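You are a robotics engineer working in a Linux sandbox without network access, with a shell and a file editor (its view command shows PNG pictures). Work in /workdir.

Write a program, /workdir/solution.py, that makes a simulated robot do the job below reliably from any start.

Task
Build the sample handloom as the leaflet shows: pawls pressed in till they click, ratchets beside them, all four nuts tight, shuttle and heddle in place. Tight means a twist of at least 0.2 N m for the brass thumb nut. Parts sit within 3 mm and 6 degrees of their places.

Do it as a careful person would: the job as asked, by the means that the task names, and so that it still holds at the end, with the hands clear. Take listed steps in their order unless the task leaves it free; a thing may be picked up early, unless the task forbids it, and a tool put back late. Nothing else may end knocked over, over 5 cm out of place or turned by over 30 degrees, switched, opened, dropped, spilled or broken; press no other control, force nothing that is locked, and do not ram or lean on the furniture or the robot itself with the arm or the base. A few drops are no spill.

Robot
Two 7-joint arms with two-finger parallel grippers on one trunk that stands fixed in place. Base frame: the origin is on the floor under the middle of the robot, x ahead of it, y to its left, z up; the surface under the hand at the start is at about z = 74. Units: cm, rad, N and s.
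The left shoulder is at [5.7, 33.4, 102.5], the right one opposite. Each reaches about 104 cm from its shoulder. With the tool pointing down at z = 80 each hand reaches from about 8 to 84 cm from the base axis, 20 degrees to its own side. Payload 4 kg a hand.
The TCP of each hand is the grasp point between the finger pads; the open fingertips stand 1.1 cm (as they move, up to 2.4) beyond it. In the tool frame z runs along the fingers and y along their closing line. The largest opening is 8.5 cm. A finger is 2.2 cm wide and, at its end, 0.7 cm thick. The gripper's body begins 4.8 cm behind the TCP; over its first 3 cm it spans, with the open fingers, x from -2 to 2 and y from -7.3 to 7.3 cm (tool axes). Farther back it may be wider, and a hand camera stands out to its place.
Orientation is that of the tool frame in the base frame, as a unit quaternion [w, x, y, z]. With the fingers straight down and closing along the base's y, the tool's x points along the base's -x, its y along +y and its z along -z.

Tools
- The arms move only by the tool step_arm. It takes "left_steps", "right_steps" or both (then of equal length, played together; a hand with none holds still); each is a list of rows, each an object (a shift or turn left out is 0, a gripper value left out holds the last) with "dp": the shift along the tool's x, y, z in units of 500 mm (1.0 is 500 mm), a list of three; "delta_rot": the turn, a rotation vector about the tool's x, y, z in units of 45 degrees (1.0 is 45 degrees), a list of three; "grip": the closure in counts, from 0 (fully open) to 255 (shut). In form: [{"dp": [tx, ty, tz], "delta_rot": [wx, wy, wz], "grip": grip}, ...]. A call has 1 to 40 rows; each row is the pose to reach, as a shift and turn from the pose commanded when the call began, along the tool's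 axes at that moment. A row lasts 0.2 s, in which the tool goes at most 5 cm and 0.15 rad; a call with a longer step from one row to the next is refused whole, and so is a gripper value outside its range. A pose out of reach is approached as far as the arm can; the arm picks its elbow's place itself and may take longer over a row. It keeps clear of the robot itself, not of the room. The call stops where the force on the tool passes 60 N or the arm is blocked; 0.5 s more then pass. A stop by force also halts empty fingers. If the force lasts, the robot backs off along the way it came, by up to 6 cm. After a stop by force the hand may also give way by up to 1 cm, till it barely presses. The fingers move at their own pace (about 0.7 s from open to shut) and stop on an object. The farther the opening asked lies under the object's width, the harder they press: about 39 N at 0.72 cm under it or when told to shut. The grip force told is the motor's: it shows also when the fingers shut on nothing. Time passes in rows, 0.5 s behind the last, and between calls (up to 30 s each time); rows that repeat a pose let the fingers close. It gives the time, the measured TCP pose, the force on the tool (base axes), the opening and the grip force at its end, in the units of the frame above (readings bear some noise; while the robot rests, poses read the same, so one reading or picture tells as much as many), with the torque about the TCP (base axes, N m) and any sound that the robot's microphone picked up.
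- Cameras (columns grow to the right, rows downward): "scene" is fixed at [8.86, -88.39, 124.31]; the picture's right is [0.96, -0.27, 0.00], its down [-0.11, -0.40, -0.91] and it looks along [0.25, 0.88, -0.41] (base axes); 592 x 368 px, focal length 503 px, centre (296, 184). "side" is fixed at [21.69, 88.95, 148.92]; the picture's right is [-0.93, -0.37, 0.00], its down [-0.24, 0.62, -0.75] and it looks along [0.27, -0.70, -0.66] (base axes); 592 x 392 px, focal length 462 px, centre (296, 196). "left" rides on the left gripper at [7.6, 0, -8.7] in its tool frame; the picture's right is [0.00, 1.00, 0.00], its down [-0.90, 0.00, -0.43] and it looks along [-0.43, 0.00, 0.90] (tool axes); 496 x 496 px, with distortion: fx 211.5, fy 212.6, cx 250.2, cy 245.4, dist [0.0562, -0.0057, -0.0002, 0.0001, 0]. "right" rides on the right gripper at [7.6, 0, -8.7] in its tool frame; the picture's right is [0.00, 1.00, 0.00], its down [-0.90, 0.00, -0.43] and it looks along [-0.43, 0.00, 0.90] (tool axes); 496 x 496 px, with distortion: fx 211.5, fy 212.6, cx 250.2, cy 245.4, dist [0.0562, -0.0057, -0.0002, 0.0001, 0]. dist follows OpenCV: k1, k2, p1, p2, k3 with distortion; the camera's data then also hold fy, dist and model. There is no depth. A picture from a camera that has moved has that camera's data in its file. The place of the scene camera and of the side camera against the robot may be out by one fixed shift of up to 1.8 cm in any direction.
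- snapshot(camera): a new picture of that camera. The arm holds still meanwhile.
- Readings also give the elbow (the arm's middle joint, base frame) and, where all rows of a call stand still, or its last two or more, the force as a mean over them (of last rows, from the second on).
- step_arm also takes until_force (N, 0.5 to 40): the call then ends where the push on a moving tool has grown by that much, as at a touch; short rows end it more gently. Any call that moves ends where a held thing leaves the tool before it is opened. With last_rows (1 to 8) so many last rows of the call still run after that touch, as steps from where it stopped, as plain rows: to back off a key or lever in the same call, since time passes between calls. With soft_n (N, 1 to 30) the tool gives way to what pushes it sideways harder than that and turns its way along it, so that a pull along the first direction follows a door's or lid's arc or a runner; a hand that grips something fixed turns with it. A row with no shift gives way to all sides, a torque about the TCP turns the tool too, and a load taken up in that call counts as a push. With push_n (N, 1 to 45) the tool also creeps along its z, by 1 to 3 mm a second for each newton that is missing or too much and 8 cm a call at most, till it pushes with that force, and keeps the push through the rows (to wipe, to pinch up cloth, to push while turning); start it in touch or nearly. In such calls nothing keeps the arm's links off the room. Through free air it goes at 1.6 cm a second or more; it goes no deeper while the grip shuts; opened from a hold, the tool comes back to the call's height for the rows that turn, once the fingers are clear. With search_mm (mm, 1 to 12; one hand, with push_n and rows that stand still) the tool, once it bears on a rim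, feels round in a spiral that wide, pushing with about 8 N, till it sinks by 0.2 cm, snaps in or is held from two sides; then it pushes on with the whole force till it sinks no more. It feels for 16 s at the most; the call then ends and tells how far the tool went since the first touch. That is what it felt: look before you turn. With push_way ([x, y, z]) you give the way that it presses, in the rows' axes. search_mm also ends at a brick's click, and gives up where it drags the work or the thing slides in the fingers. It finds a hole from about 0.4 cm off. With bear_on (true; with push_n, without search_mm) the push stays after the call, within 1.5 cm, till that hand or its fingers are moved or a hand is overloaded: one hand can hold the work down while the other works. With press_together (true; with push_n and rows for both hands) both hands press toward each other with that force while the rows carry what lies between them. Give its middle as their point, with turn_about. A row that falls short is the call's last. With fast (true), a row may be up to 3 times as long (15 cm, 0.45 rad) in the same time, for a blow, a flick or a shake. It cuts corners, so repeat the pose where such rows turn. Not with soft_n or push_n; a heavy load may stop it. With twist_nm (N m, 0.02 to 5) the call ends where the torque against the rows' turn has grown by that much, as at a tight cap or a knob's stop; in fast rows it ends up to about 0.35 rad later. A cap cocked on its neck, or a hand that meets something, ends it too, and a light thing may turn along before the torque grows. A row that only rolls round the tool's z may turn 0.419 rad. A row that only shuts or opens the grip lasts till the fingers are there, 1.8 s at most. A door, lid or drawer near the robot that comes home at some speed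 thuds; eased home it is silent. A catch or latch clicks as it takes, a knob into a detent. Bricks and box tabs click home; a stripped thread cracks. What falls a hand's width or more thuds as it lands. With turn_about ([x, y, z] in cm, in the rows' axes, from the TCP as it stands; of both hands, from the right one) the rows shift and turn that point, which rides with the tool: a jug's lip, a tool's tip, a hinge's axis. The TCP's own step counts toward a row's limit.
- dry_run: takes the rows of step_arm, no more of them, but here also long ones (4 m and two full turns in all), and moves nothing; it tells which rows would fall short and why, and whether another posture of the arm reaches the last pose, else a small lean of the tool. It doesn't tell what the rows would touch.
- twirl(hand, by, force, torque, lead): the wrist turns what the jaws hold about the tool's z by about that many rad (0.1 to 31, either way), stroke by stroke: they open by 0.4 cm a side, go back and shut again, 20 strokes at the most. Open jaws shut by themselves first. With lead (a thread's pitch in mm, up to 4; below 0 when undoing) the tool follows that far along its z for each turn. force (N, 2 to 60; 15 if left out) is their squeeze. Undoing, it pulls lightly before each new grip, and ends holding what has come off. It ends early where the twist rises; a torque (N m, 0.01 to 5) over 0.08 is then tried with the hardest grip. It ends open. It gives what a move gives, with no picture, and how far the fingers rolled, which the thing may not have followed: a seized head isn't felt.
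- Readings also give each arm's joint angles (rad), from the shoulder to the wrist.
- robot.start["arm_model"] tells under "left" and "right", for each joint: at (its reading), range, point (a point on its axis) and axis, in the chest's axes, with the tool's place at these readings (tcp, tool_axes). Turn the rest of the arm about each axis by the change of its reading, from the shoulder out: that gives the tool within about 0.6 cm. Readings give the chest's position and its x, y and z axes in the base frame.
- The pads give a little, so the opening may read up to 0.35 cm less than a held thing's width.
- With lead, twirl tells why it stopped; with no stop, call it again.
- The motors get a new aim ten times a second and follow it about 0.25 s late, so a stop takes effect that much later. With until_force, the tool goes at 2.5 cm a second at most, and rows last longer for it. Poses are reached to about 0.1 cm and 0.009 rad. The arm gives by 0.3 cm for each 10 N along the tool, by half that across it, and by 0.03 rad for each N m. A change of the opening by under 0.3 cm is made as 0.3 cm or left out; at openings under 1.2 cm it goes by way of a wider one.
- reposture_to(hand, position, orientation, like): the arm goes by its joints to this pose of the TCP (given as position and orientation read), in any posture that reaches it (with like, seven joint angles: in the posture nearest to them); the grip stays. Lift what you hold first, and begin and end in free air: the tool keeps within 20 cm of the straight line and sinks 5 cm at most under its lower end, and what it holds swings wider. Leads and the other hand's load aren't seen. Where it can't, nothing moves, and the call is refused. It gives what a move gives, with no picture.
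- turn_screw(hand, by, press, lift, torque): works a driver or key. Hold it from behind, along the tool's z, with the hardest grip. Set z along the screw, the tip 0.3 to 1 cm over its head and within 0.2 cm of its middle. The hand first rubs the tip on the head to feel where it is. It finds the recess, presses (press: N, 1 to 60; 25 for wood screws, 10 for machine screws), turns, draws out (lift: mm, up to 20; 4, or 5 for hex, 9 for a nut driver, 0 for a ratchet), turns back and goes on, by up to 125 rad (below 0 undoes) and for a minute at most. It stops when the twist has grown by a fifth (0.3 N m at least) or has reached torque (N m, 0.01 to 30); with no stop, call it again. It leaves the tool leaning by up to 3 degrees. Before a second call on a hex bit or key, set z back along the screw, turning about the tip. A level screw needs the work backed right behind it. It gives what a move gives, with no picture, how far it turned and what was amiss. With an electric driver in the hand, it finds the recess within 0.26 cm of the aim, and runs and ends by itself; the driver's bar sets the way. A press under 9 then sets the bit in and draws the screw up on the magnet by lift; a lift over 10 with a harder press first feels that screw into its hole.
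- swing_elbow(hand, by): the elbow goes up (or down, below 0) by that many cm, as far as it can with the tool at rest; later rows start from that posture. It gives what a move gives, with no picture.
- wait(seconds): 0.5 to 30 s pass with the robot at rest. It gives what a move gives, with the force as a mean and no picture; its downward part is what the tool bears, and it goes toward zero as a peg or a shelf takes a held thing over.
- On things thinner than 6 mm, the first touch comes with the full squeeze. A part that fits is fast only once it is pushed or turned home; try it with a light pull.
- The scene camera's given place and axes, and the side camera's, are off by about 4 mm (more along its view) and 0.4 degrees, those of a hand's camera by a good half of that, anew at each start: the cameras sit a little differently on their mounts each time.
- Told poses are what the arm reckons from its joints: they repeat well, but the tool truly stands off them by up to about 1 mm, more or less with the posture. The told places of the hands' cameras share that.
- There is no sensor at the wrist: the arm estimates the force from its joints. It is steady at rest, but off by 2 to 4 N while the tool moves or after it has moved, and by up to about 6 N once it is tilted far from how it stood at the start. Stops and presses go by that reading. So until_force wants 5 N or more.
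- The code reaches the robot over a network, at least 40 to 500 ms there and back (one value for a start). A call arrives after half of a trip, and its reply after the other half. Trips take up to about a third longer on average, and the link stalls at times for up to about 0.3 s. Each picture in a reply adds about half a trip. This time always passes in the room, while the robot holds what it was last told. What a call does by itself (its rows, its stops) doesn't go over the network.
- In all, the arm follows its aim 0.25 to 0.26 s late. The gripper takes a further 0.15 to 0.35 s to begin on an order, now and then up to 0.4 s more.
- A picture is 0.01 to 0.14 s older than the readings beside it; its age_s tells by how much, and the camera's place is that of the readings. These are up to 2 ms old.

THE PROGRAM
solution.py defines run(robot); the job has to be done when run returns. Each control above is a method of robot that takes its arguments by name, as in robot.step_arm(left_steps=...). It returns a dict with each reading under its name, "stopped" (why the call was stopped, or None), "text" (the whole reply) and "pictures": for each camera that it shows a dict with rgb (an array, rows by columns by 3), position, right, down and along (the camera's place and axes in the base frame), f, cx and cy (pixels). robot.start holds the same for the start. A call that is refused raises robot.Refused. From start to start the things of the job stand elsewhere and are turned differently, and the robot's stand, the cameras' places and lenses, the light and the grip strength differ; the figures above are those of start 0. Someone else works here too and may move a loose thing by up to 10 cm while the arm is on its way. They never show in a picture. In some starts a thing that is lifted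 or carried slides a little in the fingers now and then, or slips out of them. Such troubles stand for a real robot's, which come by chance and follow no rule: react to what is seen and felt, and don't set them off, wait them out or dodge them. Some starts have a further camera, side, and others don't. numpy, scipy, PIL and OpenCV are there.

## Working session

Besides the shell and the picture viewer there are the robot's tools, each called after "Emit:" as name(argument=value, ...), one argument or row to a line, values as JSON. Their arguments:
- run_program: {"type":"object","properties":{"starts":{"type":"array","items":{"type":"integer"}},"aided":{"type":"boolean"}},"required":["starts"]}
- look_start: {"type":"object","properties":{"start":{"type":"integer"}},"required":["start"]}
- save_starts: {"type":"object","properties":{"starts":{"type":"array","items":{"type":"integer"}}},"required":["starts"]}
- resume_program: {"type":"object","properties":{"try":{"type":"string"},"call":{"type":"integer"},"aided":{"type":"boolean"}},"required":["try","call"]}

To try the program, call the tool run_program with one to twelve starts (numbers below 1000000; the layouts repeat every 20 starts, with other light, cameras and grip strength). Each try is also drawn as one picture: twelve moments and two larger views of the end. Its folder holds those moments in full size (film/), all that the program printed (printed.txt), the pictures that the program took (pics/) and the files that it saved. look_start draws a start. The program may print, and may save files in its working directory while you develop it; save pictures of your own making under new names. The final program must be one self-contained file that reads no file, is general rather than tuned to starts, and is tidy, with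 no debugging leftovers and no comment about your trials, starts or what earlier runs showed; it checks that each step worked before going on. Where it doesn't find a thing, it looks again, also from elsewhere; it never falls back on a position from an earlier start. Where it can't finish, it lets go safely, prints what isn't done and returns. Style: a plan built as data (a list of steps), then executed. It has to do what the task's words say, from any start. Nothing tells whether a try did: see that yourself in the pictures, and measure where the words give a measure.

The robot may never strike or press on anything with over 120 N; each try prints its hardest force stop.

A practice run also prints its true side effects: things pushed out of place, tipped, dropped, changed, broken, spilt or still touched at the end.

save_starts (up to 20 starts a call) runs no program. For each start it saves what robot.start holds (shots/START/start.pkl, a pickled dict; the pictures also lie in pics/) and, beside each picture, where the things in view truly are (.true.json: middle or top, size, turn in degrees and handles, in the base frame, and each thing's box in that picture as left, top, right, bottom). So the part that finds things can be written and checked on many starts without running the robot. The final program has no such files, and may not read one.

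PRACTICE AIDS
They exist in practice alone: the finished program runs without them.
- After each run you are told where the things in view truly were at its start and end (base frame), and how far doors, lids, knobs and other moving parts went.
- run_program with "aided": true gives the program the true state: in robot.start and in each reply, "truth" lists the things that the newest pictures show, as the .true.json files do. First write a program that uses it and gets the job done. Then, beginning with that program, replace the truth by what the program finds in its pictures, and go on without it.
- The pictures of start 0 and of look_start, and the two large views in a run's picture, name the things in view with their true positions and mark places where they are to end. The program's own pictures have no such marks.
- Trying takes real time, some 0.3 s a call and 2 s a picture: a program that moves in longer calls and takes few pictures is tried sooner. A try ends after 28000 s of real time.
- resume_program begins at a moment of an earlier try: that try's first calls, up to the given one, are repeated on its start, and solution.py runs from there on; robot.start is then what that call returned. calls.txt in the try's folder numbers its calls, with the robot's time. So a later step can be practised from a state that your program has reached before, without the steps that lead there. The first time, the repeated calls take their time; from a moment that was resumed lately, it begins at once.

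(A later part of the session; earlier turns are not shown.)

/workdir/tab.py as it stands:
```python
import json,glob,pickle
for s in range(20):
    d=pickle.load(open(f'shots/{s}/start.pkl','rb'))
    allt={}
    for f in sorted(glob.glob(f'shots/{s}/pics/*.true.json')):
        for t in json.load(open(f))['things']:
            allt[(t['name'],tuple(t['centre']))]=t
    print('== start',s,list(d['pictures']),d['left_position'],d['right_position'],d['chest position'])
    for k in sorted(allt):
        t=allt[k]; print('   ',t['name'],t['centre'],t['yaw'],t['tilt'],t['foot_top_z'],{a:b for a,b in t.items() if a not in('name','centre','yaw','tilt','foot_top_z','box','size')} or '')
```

```bash
cd /workdir; mkdir -p v; python3 -c "
import cv2,numpy as np,os
ims=[]
for s in range(20):
    f=f'shots/{s}/pics/000_scene.png'
    im=cv2.imread(f); im=cv2.resize(im,(592,368)); cv2.putText(im,str(s),(5,25),0,0.9,(0,255,255),2); ims.append(im)
for k in range(2):
    rows=[np.hstack(ims[k*10+i*3:k*10+i*3+3]) for i in range(3)]
    cv2.imwrite(f'v/scenes{k}.png',np.vstack(rows))
"
```

```text
(no output)
```

```bash
cd /workdir; python3 tab.py | tail -n +188 | grep -v -e pawl -e shuttle -e beam | cut -c1-110; python3 tab.py | grep -e pawl -e shuttle -e beam -e 'rigid' | tail -60 | cut -c1-90 | awk '{print}' | head -0
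```

```text
== start 11 ['scene', 'right', 'left', 'side'] [52.99, 11.98, 100.33] [48.01, -25.4, 104.06] [-0.01, 0.0, 102.
    bearing block [23.8, 18.2, 75.5] 55.0 0 [74.8, 76.2] 
    bearing block [34.4, 34.2, 75.5] 140.0 0 [74.8, 76.2] 
    bearing block [41.2, 39.2, 75.5] -147.0 0 [74.8, 76.2] 
    bearing block [47.6, 30.4, 75.5] 90.0 0 [74.8, 76.2] 
    brass thumb nut [37.0, -45.0, 75.6] -90.0 0 [74.8, 76.4] 
    brass thumb nut [43.0, -45.0, 75.6] -90.0 0 [74.8, 76.4] 
    heddle block [49.7, 38.1, 77.5] -51.0 0 [74.8, 80.2] 
    heddle block [54.5, 31.0, 77.7] 90.0 0 [75.0, 80.4] 
    loom cheek [44.5, 15.0, 77.3] -90.0 0 [74.8, 79.8] 
    loom cheek [44.5, 20.2, 77.3] -90.0 0 [74.8, 79.8] 
    rigid heddle [44.5, 25.5, 79.2] 0.0 0 [74.8, 83.6] 
== start 12 ['scene', 'right', 'left', 'side'] [48.68, 24.14, 102.28] [50.55, -19.91, 99.65] [-0.01, 0.01, 102
    bearing block [41.4, 25.8, 75.5] -88.0 0 [74.8, 76.2] 
    bearing block [42.7, 31.2, 75.5] -66.0 0 [74.8, 76.2] 
    bearing block [43.1, 37.9, 75.5] -110.0 0 [74.8, 76.2] 
    bearing block [46.1, 44.8, 75.4] -26.0 15 [74.0, 76.9] 
    brass thumb nut [48.6, -41.2, 75.6] -145.0 0 [74.8, 76.4] 
    brass thumb nut [58.7, -41.7, 75.6] -157.0 0 [74.8, 76.4] 
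    heddle block [69.5, 36.0, 77.7] 90.0 0 [75.0, 80.4] 
    heddle block [78.7, 44.0, 75.0] -97.0 90 [74.0, 76.0] 
    loom cheek [59.5, 20.0, 77.3] -90.0 0 [74.8, 79.8] 
    loom cheek [59.5, 25.2, 77.3] -90.0 0 [74.8, 79.8] 
    rigid heddle [59.5, 30.5, 79.2] 0.0 0 [74.8, 83.6] 
== start 13 ['scene', 'right', 'left', 'side'] [50.54, 20.0, 99.93] [51.11, -18.4, 104.59] [-0.01, 0.0, 102.48
    bearing block [30.8, 33.4, 75.5] -141.0 0 [74.8, 76.2] 
    bearing block [39.1, 41.7, 75.5] 116.0 0 [74.8, 76.2] 
    bearing block [40.0, 48.5, 75.5] -93.0 0 [74.8, 76.2] 
    bearing block [51.0, 40.3, 75.5] 132.0 0 [74.8, 76.2] 
    brass thumb nut [35.6, -39.5, 74.9] -10.0 10 [73.9, 76.0] 
    brass thumb nut [47.1, -39.9, 74.8] -93.0 0 [74.0, 75.6] 
    heddle block [32.9, 44.2, 77.5] -42.0 0 [74.8, 80.2] 
    heddle block [67.5, 48.2, 76.7] -55.0 0 [74.0, 79.4] 
    loom cheek [49.5, 25.0, 77.3] -90.0 0 [74.8, 79.8] 
    loom cheek [49.5, 30.2, 77.3] -90.0 0 [74.8, 79.8] 
    rigid heddle [49.5, 35.5, 79.2] 0.0 0 [74.8, 83.6] 
== start 14 ['scene', 'right', 'left', 'side'] [42.55, 17.41, 108.57] [42.83, -16.73, 109.51] [-0.0, 0.01, 102
    bearing block [28.8, 17.6, 75.5] 83.0 0 [74.8, 76.2] 
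    bearing block [30.9, 29.7, 75.5] -34.0 0 [74.8, 76.2] 
    bearing block [31.9, 37.1, 75.5] 36.0 0 [74.8, 76.2] 
    bearing block [52.8, 35.2, 75.5] -136.0 0 [74.8, 76.2] 
    brass thumb nut [41.8, -42.3, 75.6] 0.0 0 [74.8, 76.4] 
    brass thumb nut [48.1, -38.6, 75.6] -17.0 0 [74.8, 76.4] 
    heddle block [42.4, 35.4, 77.5] -115.0 0 [74.8, 80.2] 
    heddle block [67.9, 37.7, 76.7] 124.0 0 [74.0, 79.4] 
    loom cheek [49.5, 20.0, 77.3] -90.0 0 [74.8, 79.8] 
    loom cheek [59.6, 26.8, 77.3] -93.0 0 [74.8, 79.8] 
    rigid heddle [49.5, 30.5, 79.2] 0.0 0 [74.8, 83.6] 
== start 15 ['scene', 'right', 'left', 'side'] [48.82, 23.85, 105.68] [43.65, -14.53, 106.22] [-0.0, 0.0, 102.
    bearing block [45.9, 31.6, 75.5] 45.0 0 [74.8, 76.2] 
    bearing block [49.8, 41.8, 75.5] -169.0 0 [74.8, 76.2] 
    bearing block [56.8, 54.1, 75.5] -139.0 0 [74.8, 76.2] 
    bearing block [65.5, 46.0, 75.5] -90.0 0 [74.8, 76.2] 
    brass thumb nut [54.3, -30.8, 75.6] -176.0 0 [74.8, 76.4] 
    brass thumb nut [58.9, -35.1, 74.8] 155.0 0 [74.0, 75.6] 
    heddle block [59.3, 44.6, 77.5] -40.0 0 [74.8, 80.2] 
    heddle block [79.8, 51.5, 76.7] 165.0 0 [74.0, 79.4] 
    loom cheek [64.5, 30.0, 77.3] -90.0 0 [74.8, 79.8] 
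    loom cheek [64.5, 35.2, 77.3] -90.0 0 [74.8, 79.8] 
    rigid heddle [64.5, 40.5, 79.2] 0.0 0 [74.8, 83.6] 
== start 16 ['scene', 'right', 'left', 'side'] [45.59, 6.05, 101.44] [46.52, -28.19, 103.17] [-0.02, -0.01, 10
    bearing block [46.2, 21.6, 75.5] -76.0 0 [74.8, 76.2] 
    bearing block [47.2, 12.2, 75.5] 73.0 0 [74.8, 76.2] 
    bearing block [52.5, 30.8, 75.5] 79.0 0 [74.8, 76.2] 
    bearing block [64.8, 32.4, 75.5] -150.0 0 [74.8, 76.2] 
    brass thumb nut [50.0, -50.1, 75.6] 26.0 0 [74.8, 76.4] 
    brass thumb nut [56.5, -54.5, 75.1] -75.0 43 [73.3, 76.9] 
    heddle block [73.8, 23.4, 77.5] 88.0 0 [74.8, 80.2] 
    heddle block [84.5, 28.6, 76.7] -145.0 0 [74.0, 79.4] 
    loom cheek [64.5, 10.0, 77.3] -90.0 0 [74.8, 79.8] 
    loom cheek [64.5, 15.2, 77.3] -90.0 0 [74.8, 79.8] 
    rigid heddle [64.5, 20.5, 79.2] 0.0 0 [74.8, 83.6] 
== start 17 ['scene', 'right', 'left', 'side'] [51.62, 16.84, 103.05] [54.43, -29.06, 98.88] [0.01, 0.01, 102.
    bearing block [44.0, 40.3, 75.5] 5.0 0 [74.8, 76.2] 
    bearing block [49.5, 44.5, 75.5] 88.0 0 [74.8, 76.2] 
    bearing block [58.5, 41.1, 75.5] -66.0 0 [74.8, 76.2] 
    bearing block [58.8, 35.7, 75.5] 109.0 0 [74.8, 76.2] 
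    brass thumb nut [52.3, -44.3, 75.2] -4.0 44 [73.6, 76.8] 
    brass thumb nut [59.8, -45.5, 75.3] 8.0 90 [73.5, 77.1] 
    heddle block [69.5, 36.0, 77.7] 90.0 0 [75.0, 80.4] 
    heddle block [76.0, 35.7, 76.7] -77.0 0 [74.0, 79.4] 
    loom cheek [59.5, 20.0, 77.3] -90.0 0 [74.8, 79.8] 
    loom cheek [59.5, 25.2, 77.3] -90.0 0 [74.8, 79.8] 
    rigid heddle [59.5, 30.5, 79.2] 0.0 0 [74.8, 83.6] 
== start 18 ['scene', 'right', 'left', 'side'] [51.03, 18.66, 99.77] [49.53, -22.34, 100.06] [0.0, -0.0, 102.4
    bearing block [39.9, 18.1, 75.5] -68.0 0 [74.8, 76.2] 
    bearing block [40.7, 24.5, 75.5] 130.0 0 [74.8, 76.2] 
    bearing block [48.5, 30.9, 75.5] 110.0 0 [74.8, 76.2] 
    bearing block [60.5, 31.0, 75.5] -90.0 0 [74.8, 76.2] 
    brass thumb nut [46.5, -43.2, 75.6] 122.0 0 [74.8, 76.4] 
    brass thumb nut [51.8, -43.2, 75.6] 178.0 0 [74.8, 76.4] 
    heddle block [69.5, 31.0, 77.7] 90.0 0 [75.0, 80.4] 
    heddle block [79.7, 35.0, 75.0] 116.0 90 [74.0, 76.0] 
    loom cheek [59.5, 15.0, 77.3] -90.0 0 [74.8, 79.8] 
    loom cheek [59.5, 20.2, 77.3] -90.0 0 [74.8, 79.8] 
    rigid heddle [59.5, 25.5, 79.2] 0.0 0 [74.8, 83.6] 
== start 19 ['scene', 'right', 'left', 'side'] [53.42, 9.86, 100.41] [45.11, -30.34, 108.05] [0.0, -0.0, 102.4
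    bearing block [27.0, 13.1, 75.5] -59.0 0 [74.8, 76.2] 
    bearing block [30.8, 31.4, 75.5] 120.0 0 [74.8, 76.2] 
    bearing block [39.1, 40.9, 75.1] -103.0 37 [73.9, 76.3] 
    bearing block [39.7, 31.4, 75.5] 179.0 0 [74.8, 76.2] 
    brass thumb nut [32.0, -49.4, 74.9] 26.0 11 [73.8, 76.1] 
    brass thumb nut [43.3, -48.3, 75.6] 177.0 0 [74.8, 76.4] 
    heddle block [60.7, 37.6, 75.2] -143.0 94 [74.0, 76.4] 
    heddle block [63.9, 35.0, 76.7] 114.0 0 [74.0, 79.4] 
    loom cheek [44.5, 15.0, 77.3] -90.0 0 [74.8, 79.8] 
    loom cheek [44.5, 20.2, 77.3] -90.0 0 [74.8, 79.8] 
    rigid heddle [44.5, 25.5, 79.2] 0.0 0 [74.8, 83.6] 
```

View /workdir/v/scenes0.png

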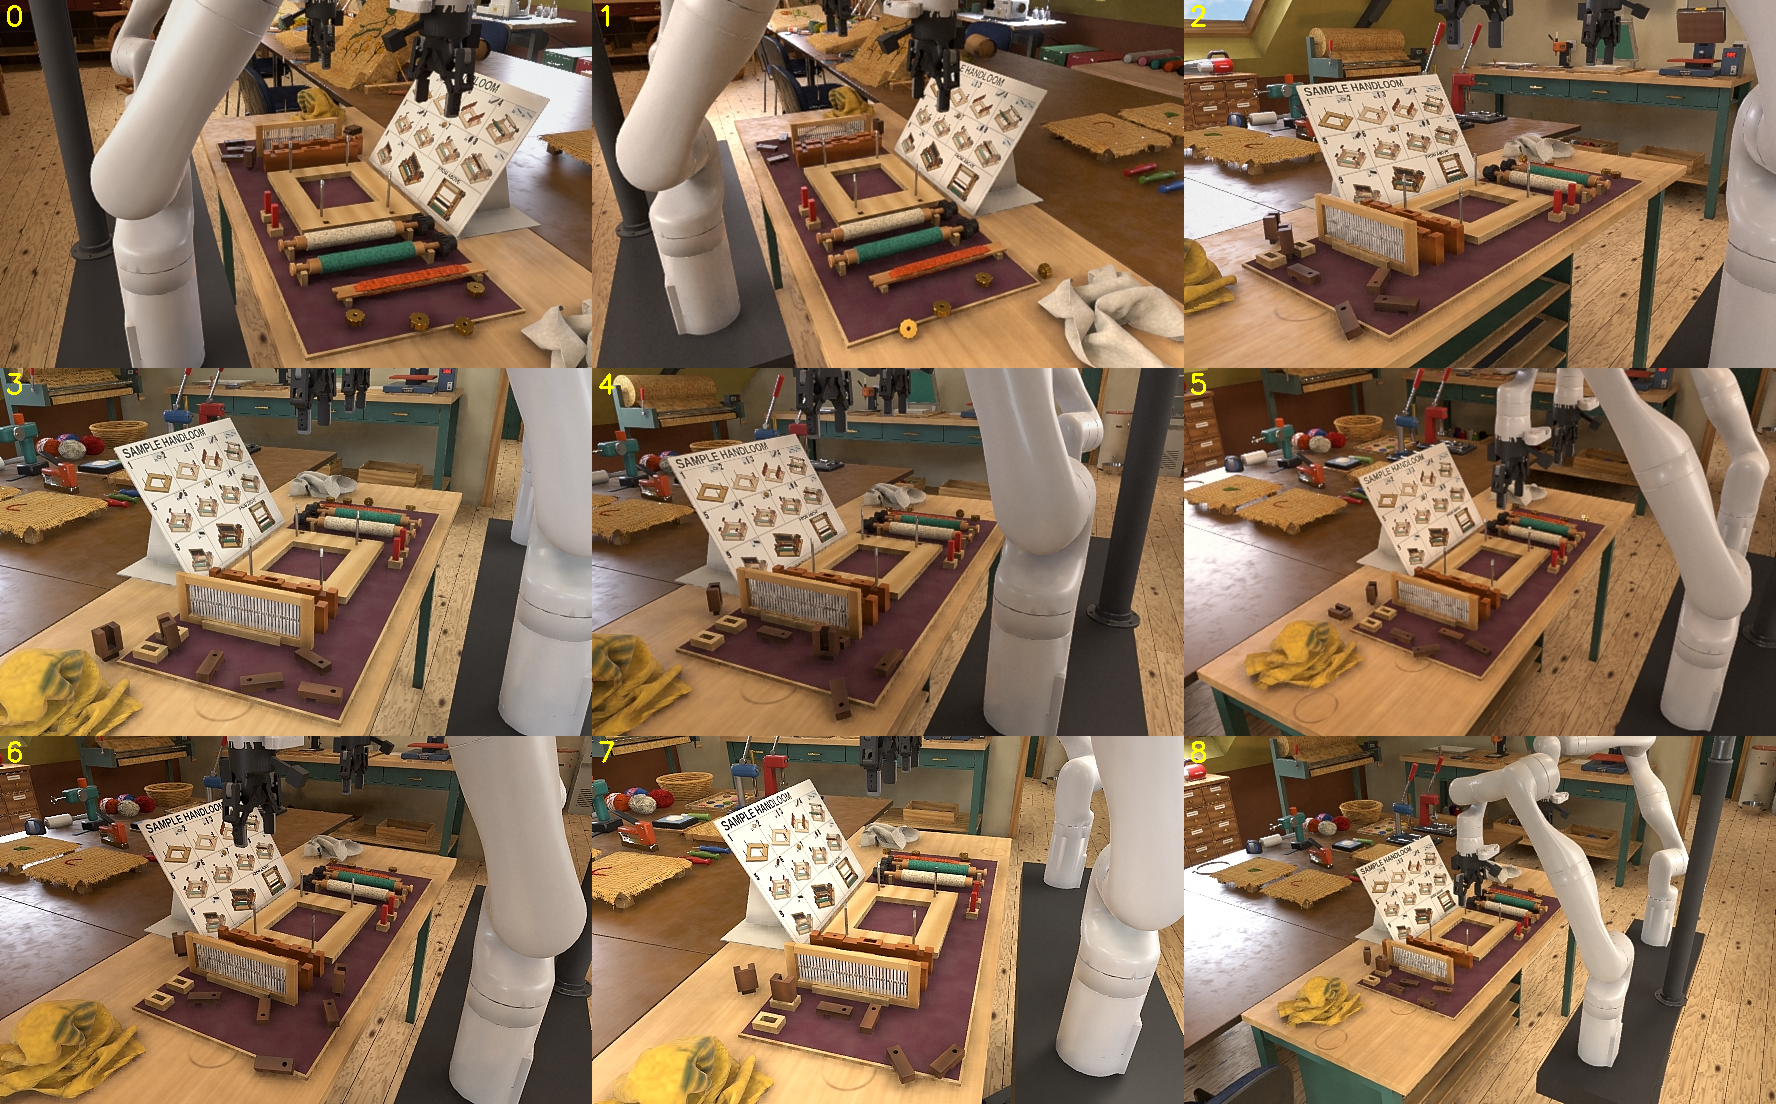

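```bash
cd /workdir; mkdir -p dev; cat > dev/lib0.py <<'E'
import numpy as np, cv2, pickle, os, time
from scipy.spatial.transform import Rotation as Rot

def q2R(q): return Rot.from_quat([q[1],q[2],q[3],q[0]]).as_matrix()
def R2q(R):
    x,y,z,w=Rot.from_matrix(R).as_quat(); return [w,x,y,z]
DOWN=np.diag([-1.,1,-1])
def Rz(a): return Rot.from_euler('z',a,degrees=True).as_matrix()
def Ry(a): return Rot.from_euler('y',a,degrees=True).as_matrix()
def Rx(a): return Rot.from_euler('x',a,degrees=True).as_matrix()
class Arm:
    def __init__(s,robot,name):
        s.r=robot;s.n=name;s.sync(robot.start)
    def sync(s,rep):
        s.p=np.array(rep[s.n+'_position'],float);s.R=q2R(rep[s.n+'_orientation']);s.rep=rep
    def rows(s,p,R,v=4.5,w=0.14):
        rv=Rot.from_matrix(s.R.T@R).as_rotvec(); d=s.R.T@(np.array(p)-s.p)
        n=int(max(1,np.ceil(np.linalg.norm(d)/v),np.ceil(np.linalg.norm(rv)/w)))
        return [dict(dp=list(d*k/n/50),delta_rot=list(rv*k/n/(np.pi/4))) for k in range(1,n+1)]
    def go(s,p,R=None,grip=None,v=4.5,w=0.14,**kw):
        R=s.R if R is None else R
        rows=s.rows(p,R,v,w)
        if len(rows)>40:
            Rm=s.R@Rot.from_rotvec(Rot.from_matrix(s.R.T@R).as_rotvec()/2).as_matrix()
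            s.go((s.p+np.array(p))/2,Rm,grip,v,w,**kw); return s.go(p,R,grip,v,w,**kw)
        if grip is not None:
            for r in rows:r['grip']=grip
        rep=s.r.step_arm(**{s.n+'_steps':rows},**kw)
        s.rep=rep
        if rep['stopped']: print('STOP',rep['stopped']); s.sync(rep)
        else: s.p=np.array(p,float);s.R=R
        return rep
    def snap(s,name=None,cam=None):
        cam=cam or s.n
        rep=s.r.snapshot(camera=cam); pic=rep['pictures'][cam]
        if name:
            cv2.imwrite(name+'.png',pic['rgb'][...,::-1]); pickle.dump(dict(pic=pic,truth=rep.get('truth'),p=s.p,R=s.R),open(name+'.pkl','wb'))
        return pic
E
cat > dev/e1.py <<'E'
def run(robot):
    print(os.getcwd(), os.listdir('.'), os.path.exists('/workdir/dev'))
    print(robot.start.keys()); print(robot.start.get('truth'))
    print([m for m in dir(robot) if not m.startswith('_')])
    L=Arm(robot,'left');R=Arm(robot,'right')
    t=time.time()
    rep=L.go([45,45,110]); print(rep['text']); print(rep.keys(), list(rep.get('pictures',{})), time.time()-t)
    # camera looks along (0.43,0,-0.9) when down; pitch up by 45
    for i,(p,pitch) in enumerate([([48,-2,103],-45),([52,-8,100],-45),([52,8,100],-45),([52,8,92],-45),([52,-8,92],-45),([52,0,92],-45)]):
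        rep=R.go(p,Ry(pitch)@DOWN); print(rep['text'])
        t=time.time();R.snap(f'leaf{i}'); print('snap',time.time()-t)
    R.go([45,-2,105],DOWN);R.snap('top0')
    rep=robot.snapshot(camera='side'); print(rep['text'],rep.keys())
E
cat dev/lib0.py dev/e1.py > solution.py
```

```text
(no output)
```

Emit:
run_program(
  starts=[0],
  aided=true,
)

```text
start 0: the program ran to its end; ended at 19 s after 16 calls; force stops 0; side effects: none; picture: runs/003_start0/film.png
truly, at the start (base frame, cm): loom cheek middle [44.5, 25.0, 77.3], turned -90.0 degrees; heddle block middle [29.3, 27.7, 77.5], turned -28.0 degrees; loom cheek middle [48.0, 30.3, 77.3], turned 88.0 degrees; heddle block middle [64.8, 47.9, 75.0], turned 69.0 degrees; warp beam middle [41.2, -13.9, 77.2], turned -90.0 degrees; cloth beam middle [41.2, -21.6, 77.2], turned -90.0 degrees; bearing block middle [28.3, 39.8, 75.5], turned 81.0 degrees; bearing block middle [28.5, 46.1, 75.5], turned -89.0 degrees; bearing block middle [45.5, 41.0, 75.5], turned -90.0 degrees; bearing block middle [25.9, 34.3, 75.5], turned 76.0 degrees; rigid heddle middle [44.5, 35.5, 79.2], turned 0.0 degrees; orange stick shuttle middle [44.5, -28.5, 76.2], turned 0.0 degrees; ratchet pawl middle [27.5, 0.5, 78.0], turned -90.0 degrees; ratchet pawl middle [27.5, -5.5, 78.0], turned -90.0 degrees; brass thumb nut middle [32.3, -34.1, 75.6], turned 168.0 degrees; brass thumb nut middle [40.9, -37.4, 75.6], turned -172.0 degrees
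truly, at the end (base frame, cm): loom cheek middle [44.5, 25.0, 77.3], turned -90.0 degrees; heddle block middle [29.3, 27.7, 77.5], turned -28.0 degrees; loom cheek middle [48.0, 30.3, 77.3], turned 88.0 degrees; heddle block middle [64.8, 47.9, 75.0], turned 69.0 degrees; warp beam middle [41.2, -13.9, 77.2], turned -90.0 degrees; cloth beam middle [41.2, -21.6, 77.2], turned -90.0 degrees; bearing block middle [28.3, 39.8, 75.5], turned 81.0 degrees; bearing block middle [28.5, 46.1, 75.5], turned -89.0 degrees; bearing block middle [45.5, 41.0, 75.5], turned -90.0 degrees; bearing block middle [25.9, 34.3, 75.5], turned 76.0 degrees; rigid heddle middle [44.5, 35.5, 79.2], turned 0.0 degrees; orange stick shuttle middle [44.5, -28.5, 76.2], turned 0.0 degrees; ratchet pawl middle [27.5, 0.5, 78.0], turned -90.0 degrees; ratchet pawl middle [27.5, -5.5, 78.0], turned -90.0 degrees; brass thumb nut middle [32.3, -34.1, 75.6], turned 168.0 degrees; brass thumb nut middle [40.9, -37.4, 75.6], turned -172.0 degrees
_s: 10.1
left_position: [44.99, 44.98, 110.02]
left_orientation: [0.001, -0.001, 1.0, -0.001]
left_wrist_force: [-0.4, 0.1, 1.6]
left_moment: [0.11, 0.0, 0.04]
left_grip_width: 8.52
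left_finger_force: 0.0
left_joint angles: [-1.112, 0.55, -1.405, 1.398, 0.541, 1.63, 2.911]
left_elbow: [14.5, 52.67, 138.7]
right_position: [51.99, 8.04, 92.07]
right_orientation: [0.383, -0.002, 0.924, 0.001]
right_wrist_force: [0.3, -0.3, 1.2]
right_moment: [-0.15, 0.08, -0.16]
right_grip_width: 8.52
right_finger_force: 0.0
right_joint angles: [0.831, 0.674, -0.319, 1.702, 1.346, 0.878, 1.119]
right_elbow: [24.0, -14.12, 135.5]
right joints allow a turn about the tool's z of: [5.411, -1.92]
chest position: [0.0, -0.02, 102.47]
chest axes: [[1.0, 0.0, 0.0], [0.0, 1.0, 0.0], [0.0, 0.0, 1.0]]
snap 0.6650986671447754
time_s: 12.8
left_position: [44.99, 44.99, 110.02]
left_orientation: [0.001, -0.001, 1.0, -0.001]
left_wrist_force: [-0.7, 0.6, 1.7]
left_moment: [0.07, -0.08, -0.06]
left_grip_width: 8.52
left_finger_force: 0.1
left_joint angles: [-1.112, 0.55, -1.405, 1.398, 0.541, 1.63, 2.911]
left_elbow: [14.5, 52.67, 138.7]
right_position: [52.03, -7.83, 91.93]
right_orientation: [0.383, -0.002, 0.924, 0.001]
right_wrist_force: [0.5, 1.8, 1.0]
right_moment: [-0.35, 0.12, -0.45]
right_grip_width: 8.52
right_finger_force: 0.0
right_joint angles: [0.621, 0.461, -0.236, 2.129, 1.667, 0.639, 0.866]
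right_elbow: [21.4, -22.58, 140.2]
right joints allow a turn about the tool's z of: [3.84, -2.094]
chest position: [0.0, -0.02, 102.47]
chest axes: [[1.0, 0.0, 0.0], [0.0, 1.0, 0.0], [0.0, 0.0, 1.0]]
snap 0.6053283214569092
time_s: 15.0
left_position: [44.99, 44.98, 110.02]
left_orientation: [0.001, -0.001, 1.0, -0.001]
left_wrist_force: [-0.7, 0.6, 1.8]
left_moment: [0.11, -0.05, -0.05]
left_grip_width: 8.52
left_finger_force: 0.1
left_joint angles: [-1.112, 0.55, -1.405, 1.398, 0.541, 1.63, 2.911]
left_elbow: [14.5, 52.67, 138.7]
right_position: [52.08, -0.04, 92.12]
right_orientation: [0.383, -0.002, 0.924, 0.001]
right_wrist_force: [1.4, 1.3, 0.9]
right_moment: [-0.21, 0.1, -0.35]
right_grip_width: 8.52
right_finger_force: 0.1
right_joint angles: [0.737, 0.557, -0.279, 1.934, 1.471, 0.752, 1.002]
right_elbow: [22.69, -18.59, 138.31]
right joints allow a turn about the tool's z of: [4.014, -1.92]
chest position: [0.0, -0.02, 102.47]
chest axes: [[1.0, 0.0, 0.0], [0.0, 1.0, 0.0], [0.0, 0.0, 1.0]]
snap 0.6529941558837891
taken dict_keys(['stopped', 'text', 'taken', 'truth', 'pictures'])
```

```bash
cd /workdir; ls -R runs/003_start0 | head -80; head -c 2500 runs/003_start0/printed.txt | cut -c1-600; echo; sed -n 3,30p runs/003_start0/printed.txt | cut -c1-400; cat runs/003_start0/calls.txt | cut -c1-200
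```

```text
runs/003_start0:
calls.txt
film
film.png
leaf0.pkl
leaf0.png
leaf1.pkl
leaf1.png
leaf2.pkl
leaf2.png
leaf3.pkl
leaf3.png
leaf4.pkl
leaf4.png
leaf5.pkl
leaf5.png
pics
printed.txt
solution.py
top0.pkl
top0.png

runs/003_start0/film:
00_0s.png
01_0s.png
02_5s.png
03_5s.png
04_5s.png
05_10s.png
06_10s.png
07_18s.png
08_18s.png
09_18s.png
10_19s.png
11_19s.png

runs/003_start0/pics:
000_left.json
000_left.png
000_right.json
000_right.png
000_scene.json
000_scene.png
000_side.json
000_side.png
003_right.json
003_right.png
006_right.json
006_right.png
008_right.json
008_right.png
010_right.json
010_right.png
013_right.json
013_right.png
015_right.json
015_right.png
018_right.json
018_right.png
019_side.json
019_side.png
/workdir/runs/003_start0 ['.link', 'solution.py', 'printed.txt', 'pics'] True
dict_keys(['stopped', 'text', 'time_s', 'left_position', 'left_orientation', 'left_wrist_force', 'left_moment', 'left_grip_width', 'left_finger_force', 'left_joint angles', 'left_elbow', 'right_position', 'right_orientation', 'right_wrist_force', 'right_moment', 'right_grip_width', 'right_finger_force', 'right_joint angles', 'right_elbow', 'chest position', 'chest axes', 'truth', 'pictures', 'arm_model'])
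[{'name': 'loom cheek', 'centre': [44.5, 25.0, 77.3], 'size': [2.0, 24.4, 5.0], 'yaw': -90.0, 'tilt': 0, 'foot_top_z': [74.8, 79.8]}, {'name': 'heddle block', 'centre': [29.3, 27.7, 77.5], 'size': [2.0, 3.6, 5.4], 'yaw': -28.0, 'tilt': 0, 'foot_top_z': [74.8, 80.2]}, {'name': 'loom cheek', 'centre': [48.0, 30.3, 77.3], 'size': [2.0, 24.4, 5.0], 'yaw': 88.0, 'tilt': 0, 'foot_top_z': [74.8, 79.8]}, {'name': 'heddle block', 'centre': [64.8, 47.9, 75.0], 'size': [2.0, 3.6, 5.4], 'yaw': 69.0, 'tilt': 90, 'foot_top_z': [74.0, 76.0]}, {'name': 'warp beam', 'centre': [41.2, -13.9, 77.2], 'size': [4.4,

[{'name': 'loom cheek', 'centre': [44.5, 25.0, 77.3], 'size': [2.0, 24.4, 5.0], 'yaw': -90.0, 'tilt': 0, 'foot_top_z': [74.8, 79.8]}, {'name': 'heddle block', 'centre': [29.3, 27.7, 77.5], 'size': [2.0, 3.6, 5.4], 'yaw': -28.0, 'tilt': 0, 'foot_top_z': [74.8, 80.2]}, {'name': 'loom cheek', 'centre': [48.0, 30.3, 77.3], 'size': [2.0, 24.4, 5.0], 'yaw': 88.0, 'tilt': 0, 'foot_top_z': [74.8, 79.8]}, 
['Refused', 'start']
time_s: 1.6
left_position: [45.0, 44.98, 110.0]
left_orientation: [0.002, -0.001, 1.0, -0.001]
left_wrist_force: [0.0, 0.0, 0.8]
left_moment: [-0.03, -0.07, -0.13]
left_grip_width: 8.52
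left_finger_force: 0.0
left_joint angles: [-1.115, 0.55, -1.407, 1.4, 0.541, 1.628, 2.911]
left_elbow: [14.5, 52.67, 138.7]
right_position: [50.76, -19.4, 102.59]
right_orientation: [0.0, 0.0, 1.0, 0.0]
right_wrist_force: [-0.3, 1.9, 0.0]
right_moment: [-0.19, -0.03, -0.03]
right_grip_width: 8.52
right_finger_force: 0.1
right_joint angles: [-0.248, 0.55, -0.911, 1.4, 0.433, 1.4, 2.477]
right_elbow: [26.7, -39.0, 138.61]
left joints allow a turn about the tool's z of: [0.524, -6.283]
chest position: [0.0, -0.02, 102.47]
chest axes: [[1.0, 0.0001, 0.0], [-0.0001, 1.0, 0.0], [0.0, 0.0, 1.0]]
dict_keys(['stopped', 'text', 'time_s', 'left_position', 'left_orientation', 'left_wrist_force', 'left_moment', 'left_grip_width', 'left_finger_force', 'left_joint angles', 'left_elbow', 'right_position', 'right_orientation', 'right_wrist_force', 'right_moment', 'right_grip_width', 'right_finger_force', 'right_joint angles', 'right_elbow', "left joints allow a turn about the tool's z of", 'chest p
time_s: 3.7
left_position: [45.0, 44.98, 110.02]
left_orientation: [0.001, -0.001, 1.0, -0.001]
left_wrist_force: [0.0, 0.2, 1.5]
left_moment: [-0.01, -0.03, -0.09]
1 1.6 s step_arm
2 3.7 s step_arm
3 4.0 s snapshot
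4 5.2 s step_arm
5 5.4 s snapshot
6 7.9 s step_arm
7 8.1 s snapshot
8 10.1 s step_arm
9 10.3 s snapshot
10 12.8 s step_arm
11 13.0 s snapshot
12 15.0 s step_arm
13 15.2 s snapshot
14 18.3 s step_arm
15 18.5 s snapshot
16 18.9 s snapshot
```

```bash
cd /workdir; cat > dev/mont.py <<'E'
import cv2,sys,numpy as np
# mont.py out scale cols files...
out=sys.argv[1];sc=float(sys.argv[2]);cols=int(sys.argv[3]);ims=[]
for f in sys.argv[4:]:
    rot=f.endswith('@'); f=f.rstrip('@')
    im=cv2.imread(f)
    if rot: im=cv2.rotate(im,cv2.ROTATE_180)
    im=cv2.resize(im,None,fx=sc,fy=sc,interpolation=cv2.INTER_CUBIC if sc>1 else cv2.INTER_AREA)
    cv2.putText(im,f.split('/')[-1][:-4],(3,14),0,0.5,(0,255,255),1); ims.append(im)
h=max(i.shape[0] for i in ims);w=max(i.shape[1] for i in ims)
ims=[cv2.copyMakeBorder(i,0,h-i.shape[0],0,w-i.shape[1],0) for i in ims]
while len(ims)%cols: ims.append(np.zeros_like(ims[0]))
cv2.imwrite(out,np.vstack([np.hstack(ims[i:i+cols]) for i in range(0,len(ims),cols)]))
E
python3 dev/mont.py v/a.png 1.2 3 runs/003_start0/leaf{0,1,2,3,4,5}.png@
```

```text
(no output)
```

View /workdir/v/a.png

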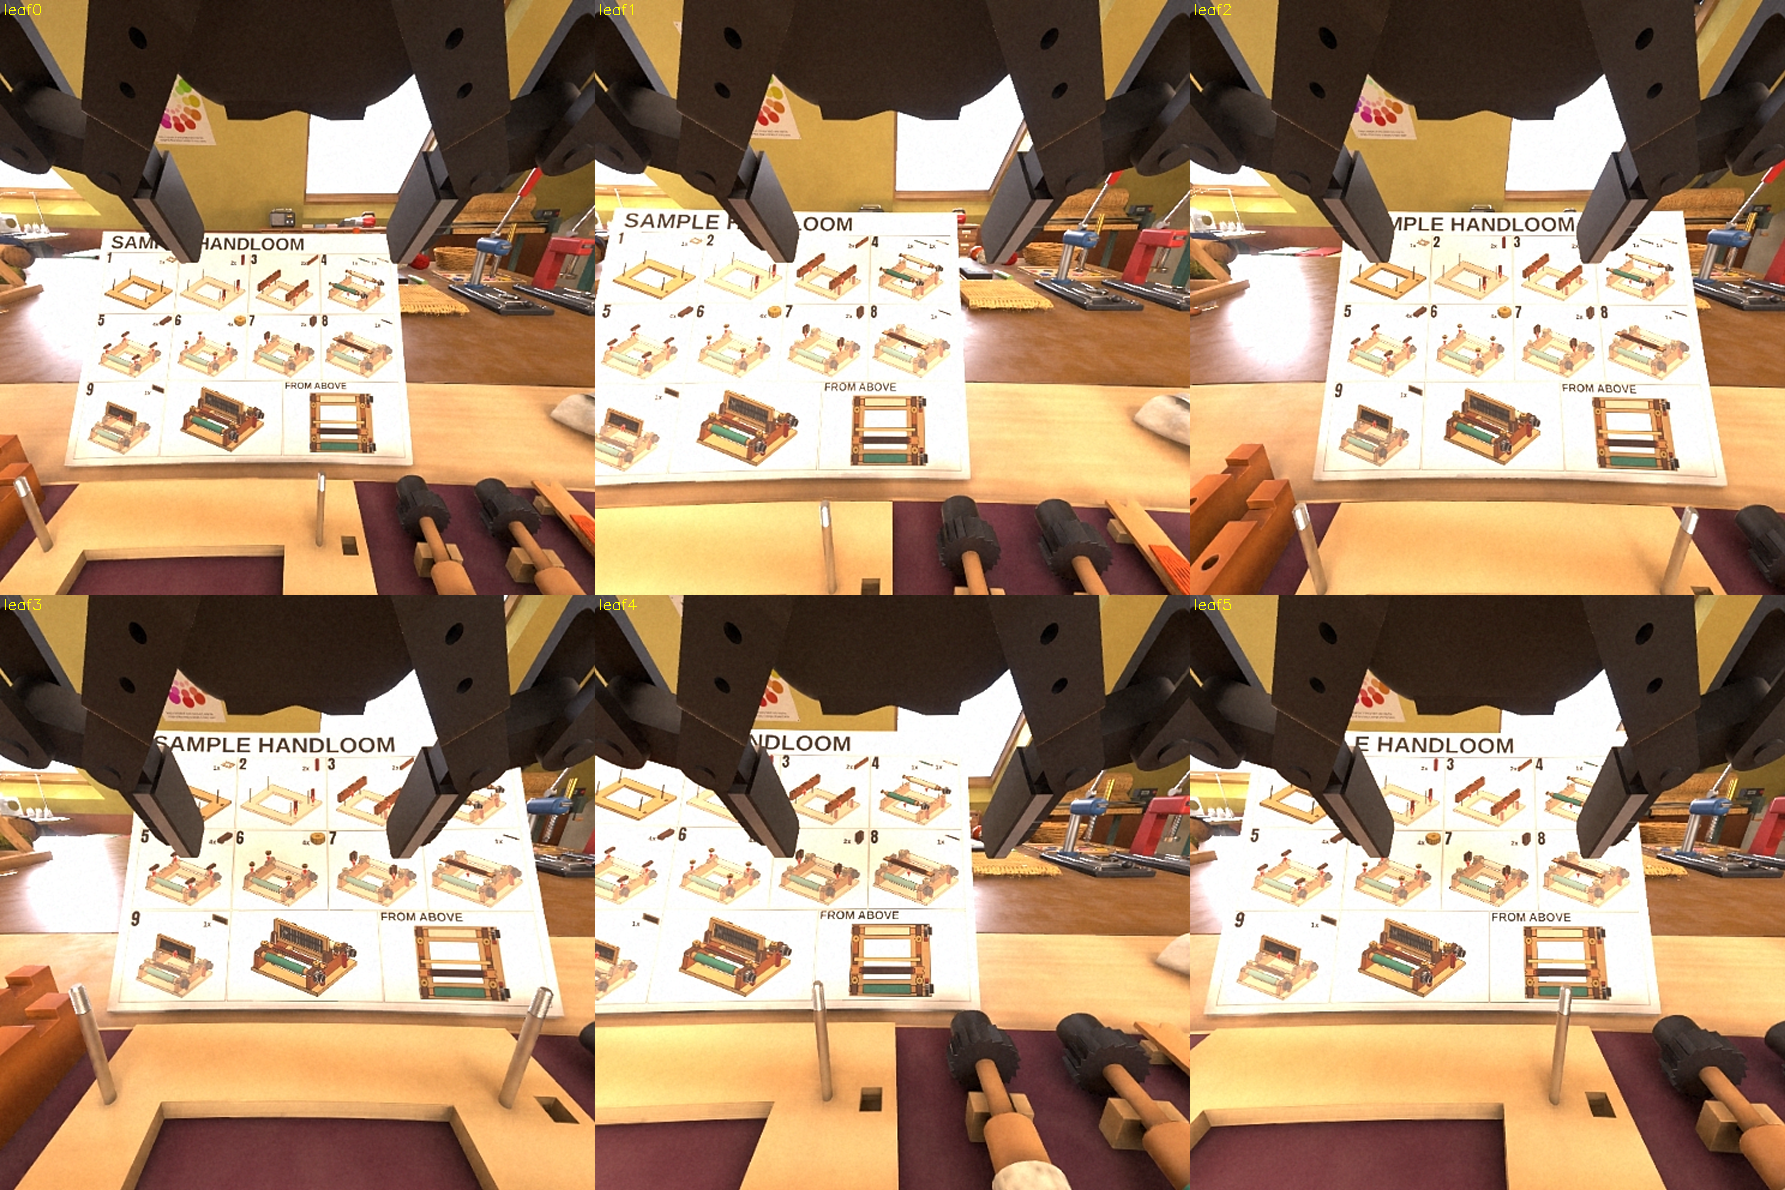

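```bash
cd /workdir; cat >> dev/lib0.py <<'E'
def Kof(pic):
    return np.array([[pic['f'],0,pic['cx']],[0,pic.get('fy',pic['f']),pic['cy']],[0,0,1.]]), np.array(pic.get('dist',np.zeros(5)),float)
def Rof(pic): return np.array([pic['right'],pic['down'],pic['along']],float)
def proj(pic,P):
    P=np.atleast_2d(np.array(P,float)); c=(P-pic['position'])@Rof(pic).T
    K,d=Kof(pic)
    return cv2.projectPoints(c,np.zeros(3),np.zeros(3),K,d)[0][:,0]
def ray(pic,uv):
    K,d=Kof(pic); n=cv2.undistortPoints(np.array(uv,float).reshape(-1,1,2),K,d)[:,0]
    v=np.c_[n,np.ones(len(n))]@Rof(pic); return v/np.linalg.norm(v,axis=1)[:,None]
def onz(pic,uv,z):
    v=ray(pic,uv); p=np.array(pic['position']); return p+v*((z-p[2])/v[:,2])[:,None]
def tri(obs):
    A=np.zeros((3,3));b=np.zeros(3)
    for pic,uv in obs:
        v=ray(pic,uv)[0];M=np.eye(3)-np.outer(v,v);A+=M;b+=M@pic['position']
    return np.linalg.solve(A,b)
def ld(f): return pickle.load(open(f+'.pkl','rb'))['pic']
E
python3 -c "
import sys; sys.path.insert(0,'dev')
from lib0 import *
P=[ld(f'runs/003_start0/leaf{i}') for i in range(6)]
def u(i,x,y): return (P[i],[495-(x-595*(i%3))/1.2,495-(y-595*(i//3))/1.2])
print('BR',tri([u(0,412,464),u(1,975,478),u(2,1727,484),u(4,979,1008)]))
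print('BL',tri([u(0,66,464),u(2,1314,479),u(3,108,1010)]))
print('TR',tri([u(1,957,212),u(2,1683,211)]))
"
```

```text
BR [ 60.07332128 -16.79433942  74.31242101]
BL [60.14267623 25.34000038 74.37398334]
TR [ 74.7663172  -16.75534273 100.3856435 ]
```

```bash
cd /workdir; cat > dev/e2.py <<'E'
def run(robot):
    L=Arm(robot,'left');R=Arm(robot,'right')
    L.go([40,50,112])
    up=np.array([0.49,0,0.87]);n=np.array([-0.87,0,0.49])
    R.go([48,-10,103],Ry(-45)@DOWN)
    k=0
    for s,ys in ((30,[-11,-1,9,19]),(22,[19,9,-1,-11]),(13.5,[-10,4,18])):
        for y in ys:
            R.go(np.array([60.1,y,74.3])+s*up+2.8*n,Ry(-45)@DOWN); R.snap(f'leaf{k:02d}');k+=1
    R.go([48,4,103],DOWN)
    k=0
    for p in ([44,4,98],[44,-12,92],[32,-12,92],[52,-18,92],[36,-2,88],[44,-34,90],[54,-34,90],[36,-36,84]):
        R.go(p,DOWN);R.snap(f'r{k:02d}');k+=1
    R.go([40,-40,112])
    k=0
    for p in ([44,33,100],[34,36,92],[44,26,92],[56,28,92],[58,44,90],[67,48,84],[32,28,88],[44,44,92]):
        L.go([p[0],p[1],max(p[2],L.p[2])],DOWN);L.go(p,DOWN);L.snap(f'l{k:02d}');k+=1
E
cat dev/lib0.py dev/e2.py > solution.py
```

```text
(no output)
```

Emit:
run_program(
  starts=[0],
)

```text
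start 0: the program ran to its end; ended at 79 s after 66 calls; force stops 0; side effects: none; picture: runs/004_start0/film.png
truly, at the start (base frame, cm): loom cheek middle [44.5, 25.0, 77.3], turned -90.0 degrees; heddle block middle [29.3, 27.7, 77.5], turned -28.0 degrees; loom cheek middle [48.0, 30.3, 77.3], turned 88.0 degrees; heddle block middle [64.8, 47.9, 75.0], turned 69.0 degrees; warp beam middle [41.2, -13.9, 77.2], turned -90.0 degrees; cloth beam middle [41.2, -21.6, 77.2], turned -90.0 degrees; bearing block middle [28.3, 39.8, 75.5], turned 81.0 degrees; bearing block middle [28.5, 46.1, 75.5], turned -89.0 degrees; bearing block middle [45.5, 41.0, 75.5], turned -90.0 degrees; bearing block middle [25.9, 34.3, 75.5], turned 76.0 degrees; rigid heddle middle [44.5, 35.5, 79.2], turned 0.0 degrees; orange stick shuttle middle [44.5, -28.5, 76.2], turned 0.0 degrees; ratchet pawl middle [27.5, 0.5, 78.0], turned -90.0 degrees; ratchet pawl middle [27.5, -5.5, 78.0], turned -90.0 degrees; brass thumb nut middle [32.3, -34.1, 75.6], turned 168.0 degrees; brass thumb nut middle [40.9, -37.4, 75.6], turned -172.0 degrees
truly, at the end (base frame, cm): loom cheek middle [44.5, 25.0, 77.3], turned -90.0 degrees; heddle block middle [29.3, 27.7, 77.5], turned -28.0 degrees; loom cheek middle [48.0, 30.3, 77.3], turned 88.0 degrees; heddle block middle [64.8, 47.9, 75.0], turned 69.0 degrees; warp beam middle [41.2, -13.9, 77.2], turned -90.0 degrees; cloth beam middle [41.2, -21.6, 77.2], turned -90.0 degrees; bearing block middle [28.3, 39.8, 75.5], turned 81.0 degrees; bearing block middle [28.5, 46.1, 75.5], turned -89.0 degrees; bearing block middle [45.5, 41.0, 75.5], turned -90.0 degrees; bearing block middle [25.9, 34.3, 75.5], turned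 76.0 degrees; rigid heddle middle [44.5, 35.5, 79.2], turned 0.0 degrees; orange stick shuttle middle [44.5, -28.5, 76.2], turned 0.0 degrees; ratchet pawl middle [27.5, 0.5, 78.0], turned -90.0 degrees; ratchet pawl middle [27.5, -5.5, 78.0], turned -90.0 degrees; brass thumb nut middle [32.3, -34.1, 75.6], turned 168.0 degrees; brass thumb nut middle [40.9, -37.4, 75.6], turned -172.0 degrees
```

```bash
cd /workdir; cat > dev/leafm.py <<'E'
import sys; sys.path.insert(0,'dev')
from lib0 import *
P=[ld(f'runs/004_start0/leaf{i:02d}') for i in range(11)]
up=np.array([0.491,0,0.871]); S=44
ys=25.4-np.arange(int(42.3*S))/S; ss=30.2-np.arange(int(30.3*S))/S
Y,Sg=np.meshgrid(ys,ss); W=np.array([60.1,0,74.3])+Sg[...,None]*up+Y[...,None]*np.array([0,1,0])
out=np.zeros(W.shape,np.uint8);best=np.full(Y.shape,1e9)
for pic in P:
    uv=proj(pic,W.reshape(-1,3)).reshape(*Y.shape,2).astype(np.float32)
    im=cv2.remap(pic['rgb'],uv[...,0],uv[...,1],cv2.INTER_CUBIC)
    ok=(uv[...,0]>2)&(uv[...,0]<493)&(uv[...,1]>2)&((uv[...,1]<265)|((abs(uv[...,0]-250)<70)&(uv[...,1]<385)))
    d=np.linalg.norm(W-pic['position'],axis=2); d[~ok]=1e9
    m=d<best; out[m]=im[m];best[m]=d[m]
cv2.imwrite('v/leaflet.png',out[...,::-1])
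E
python3 dev/leafm.py;python3 dev/mont.py v/r.png 1.2 3 runs/004_start0/r0{0,1,2,3,4,5}.png@ ; python3 dev/mont.py v/l.png 1.2 3 runs/004_start0/l0{0,1,2,3,4,5}.png@
```

```text
(no output)
```

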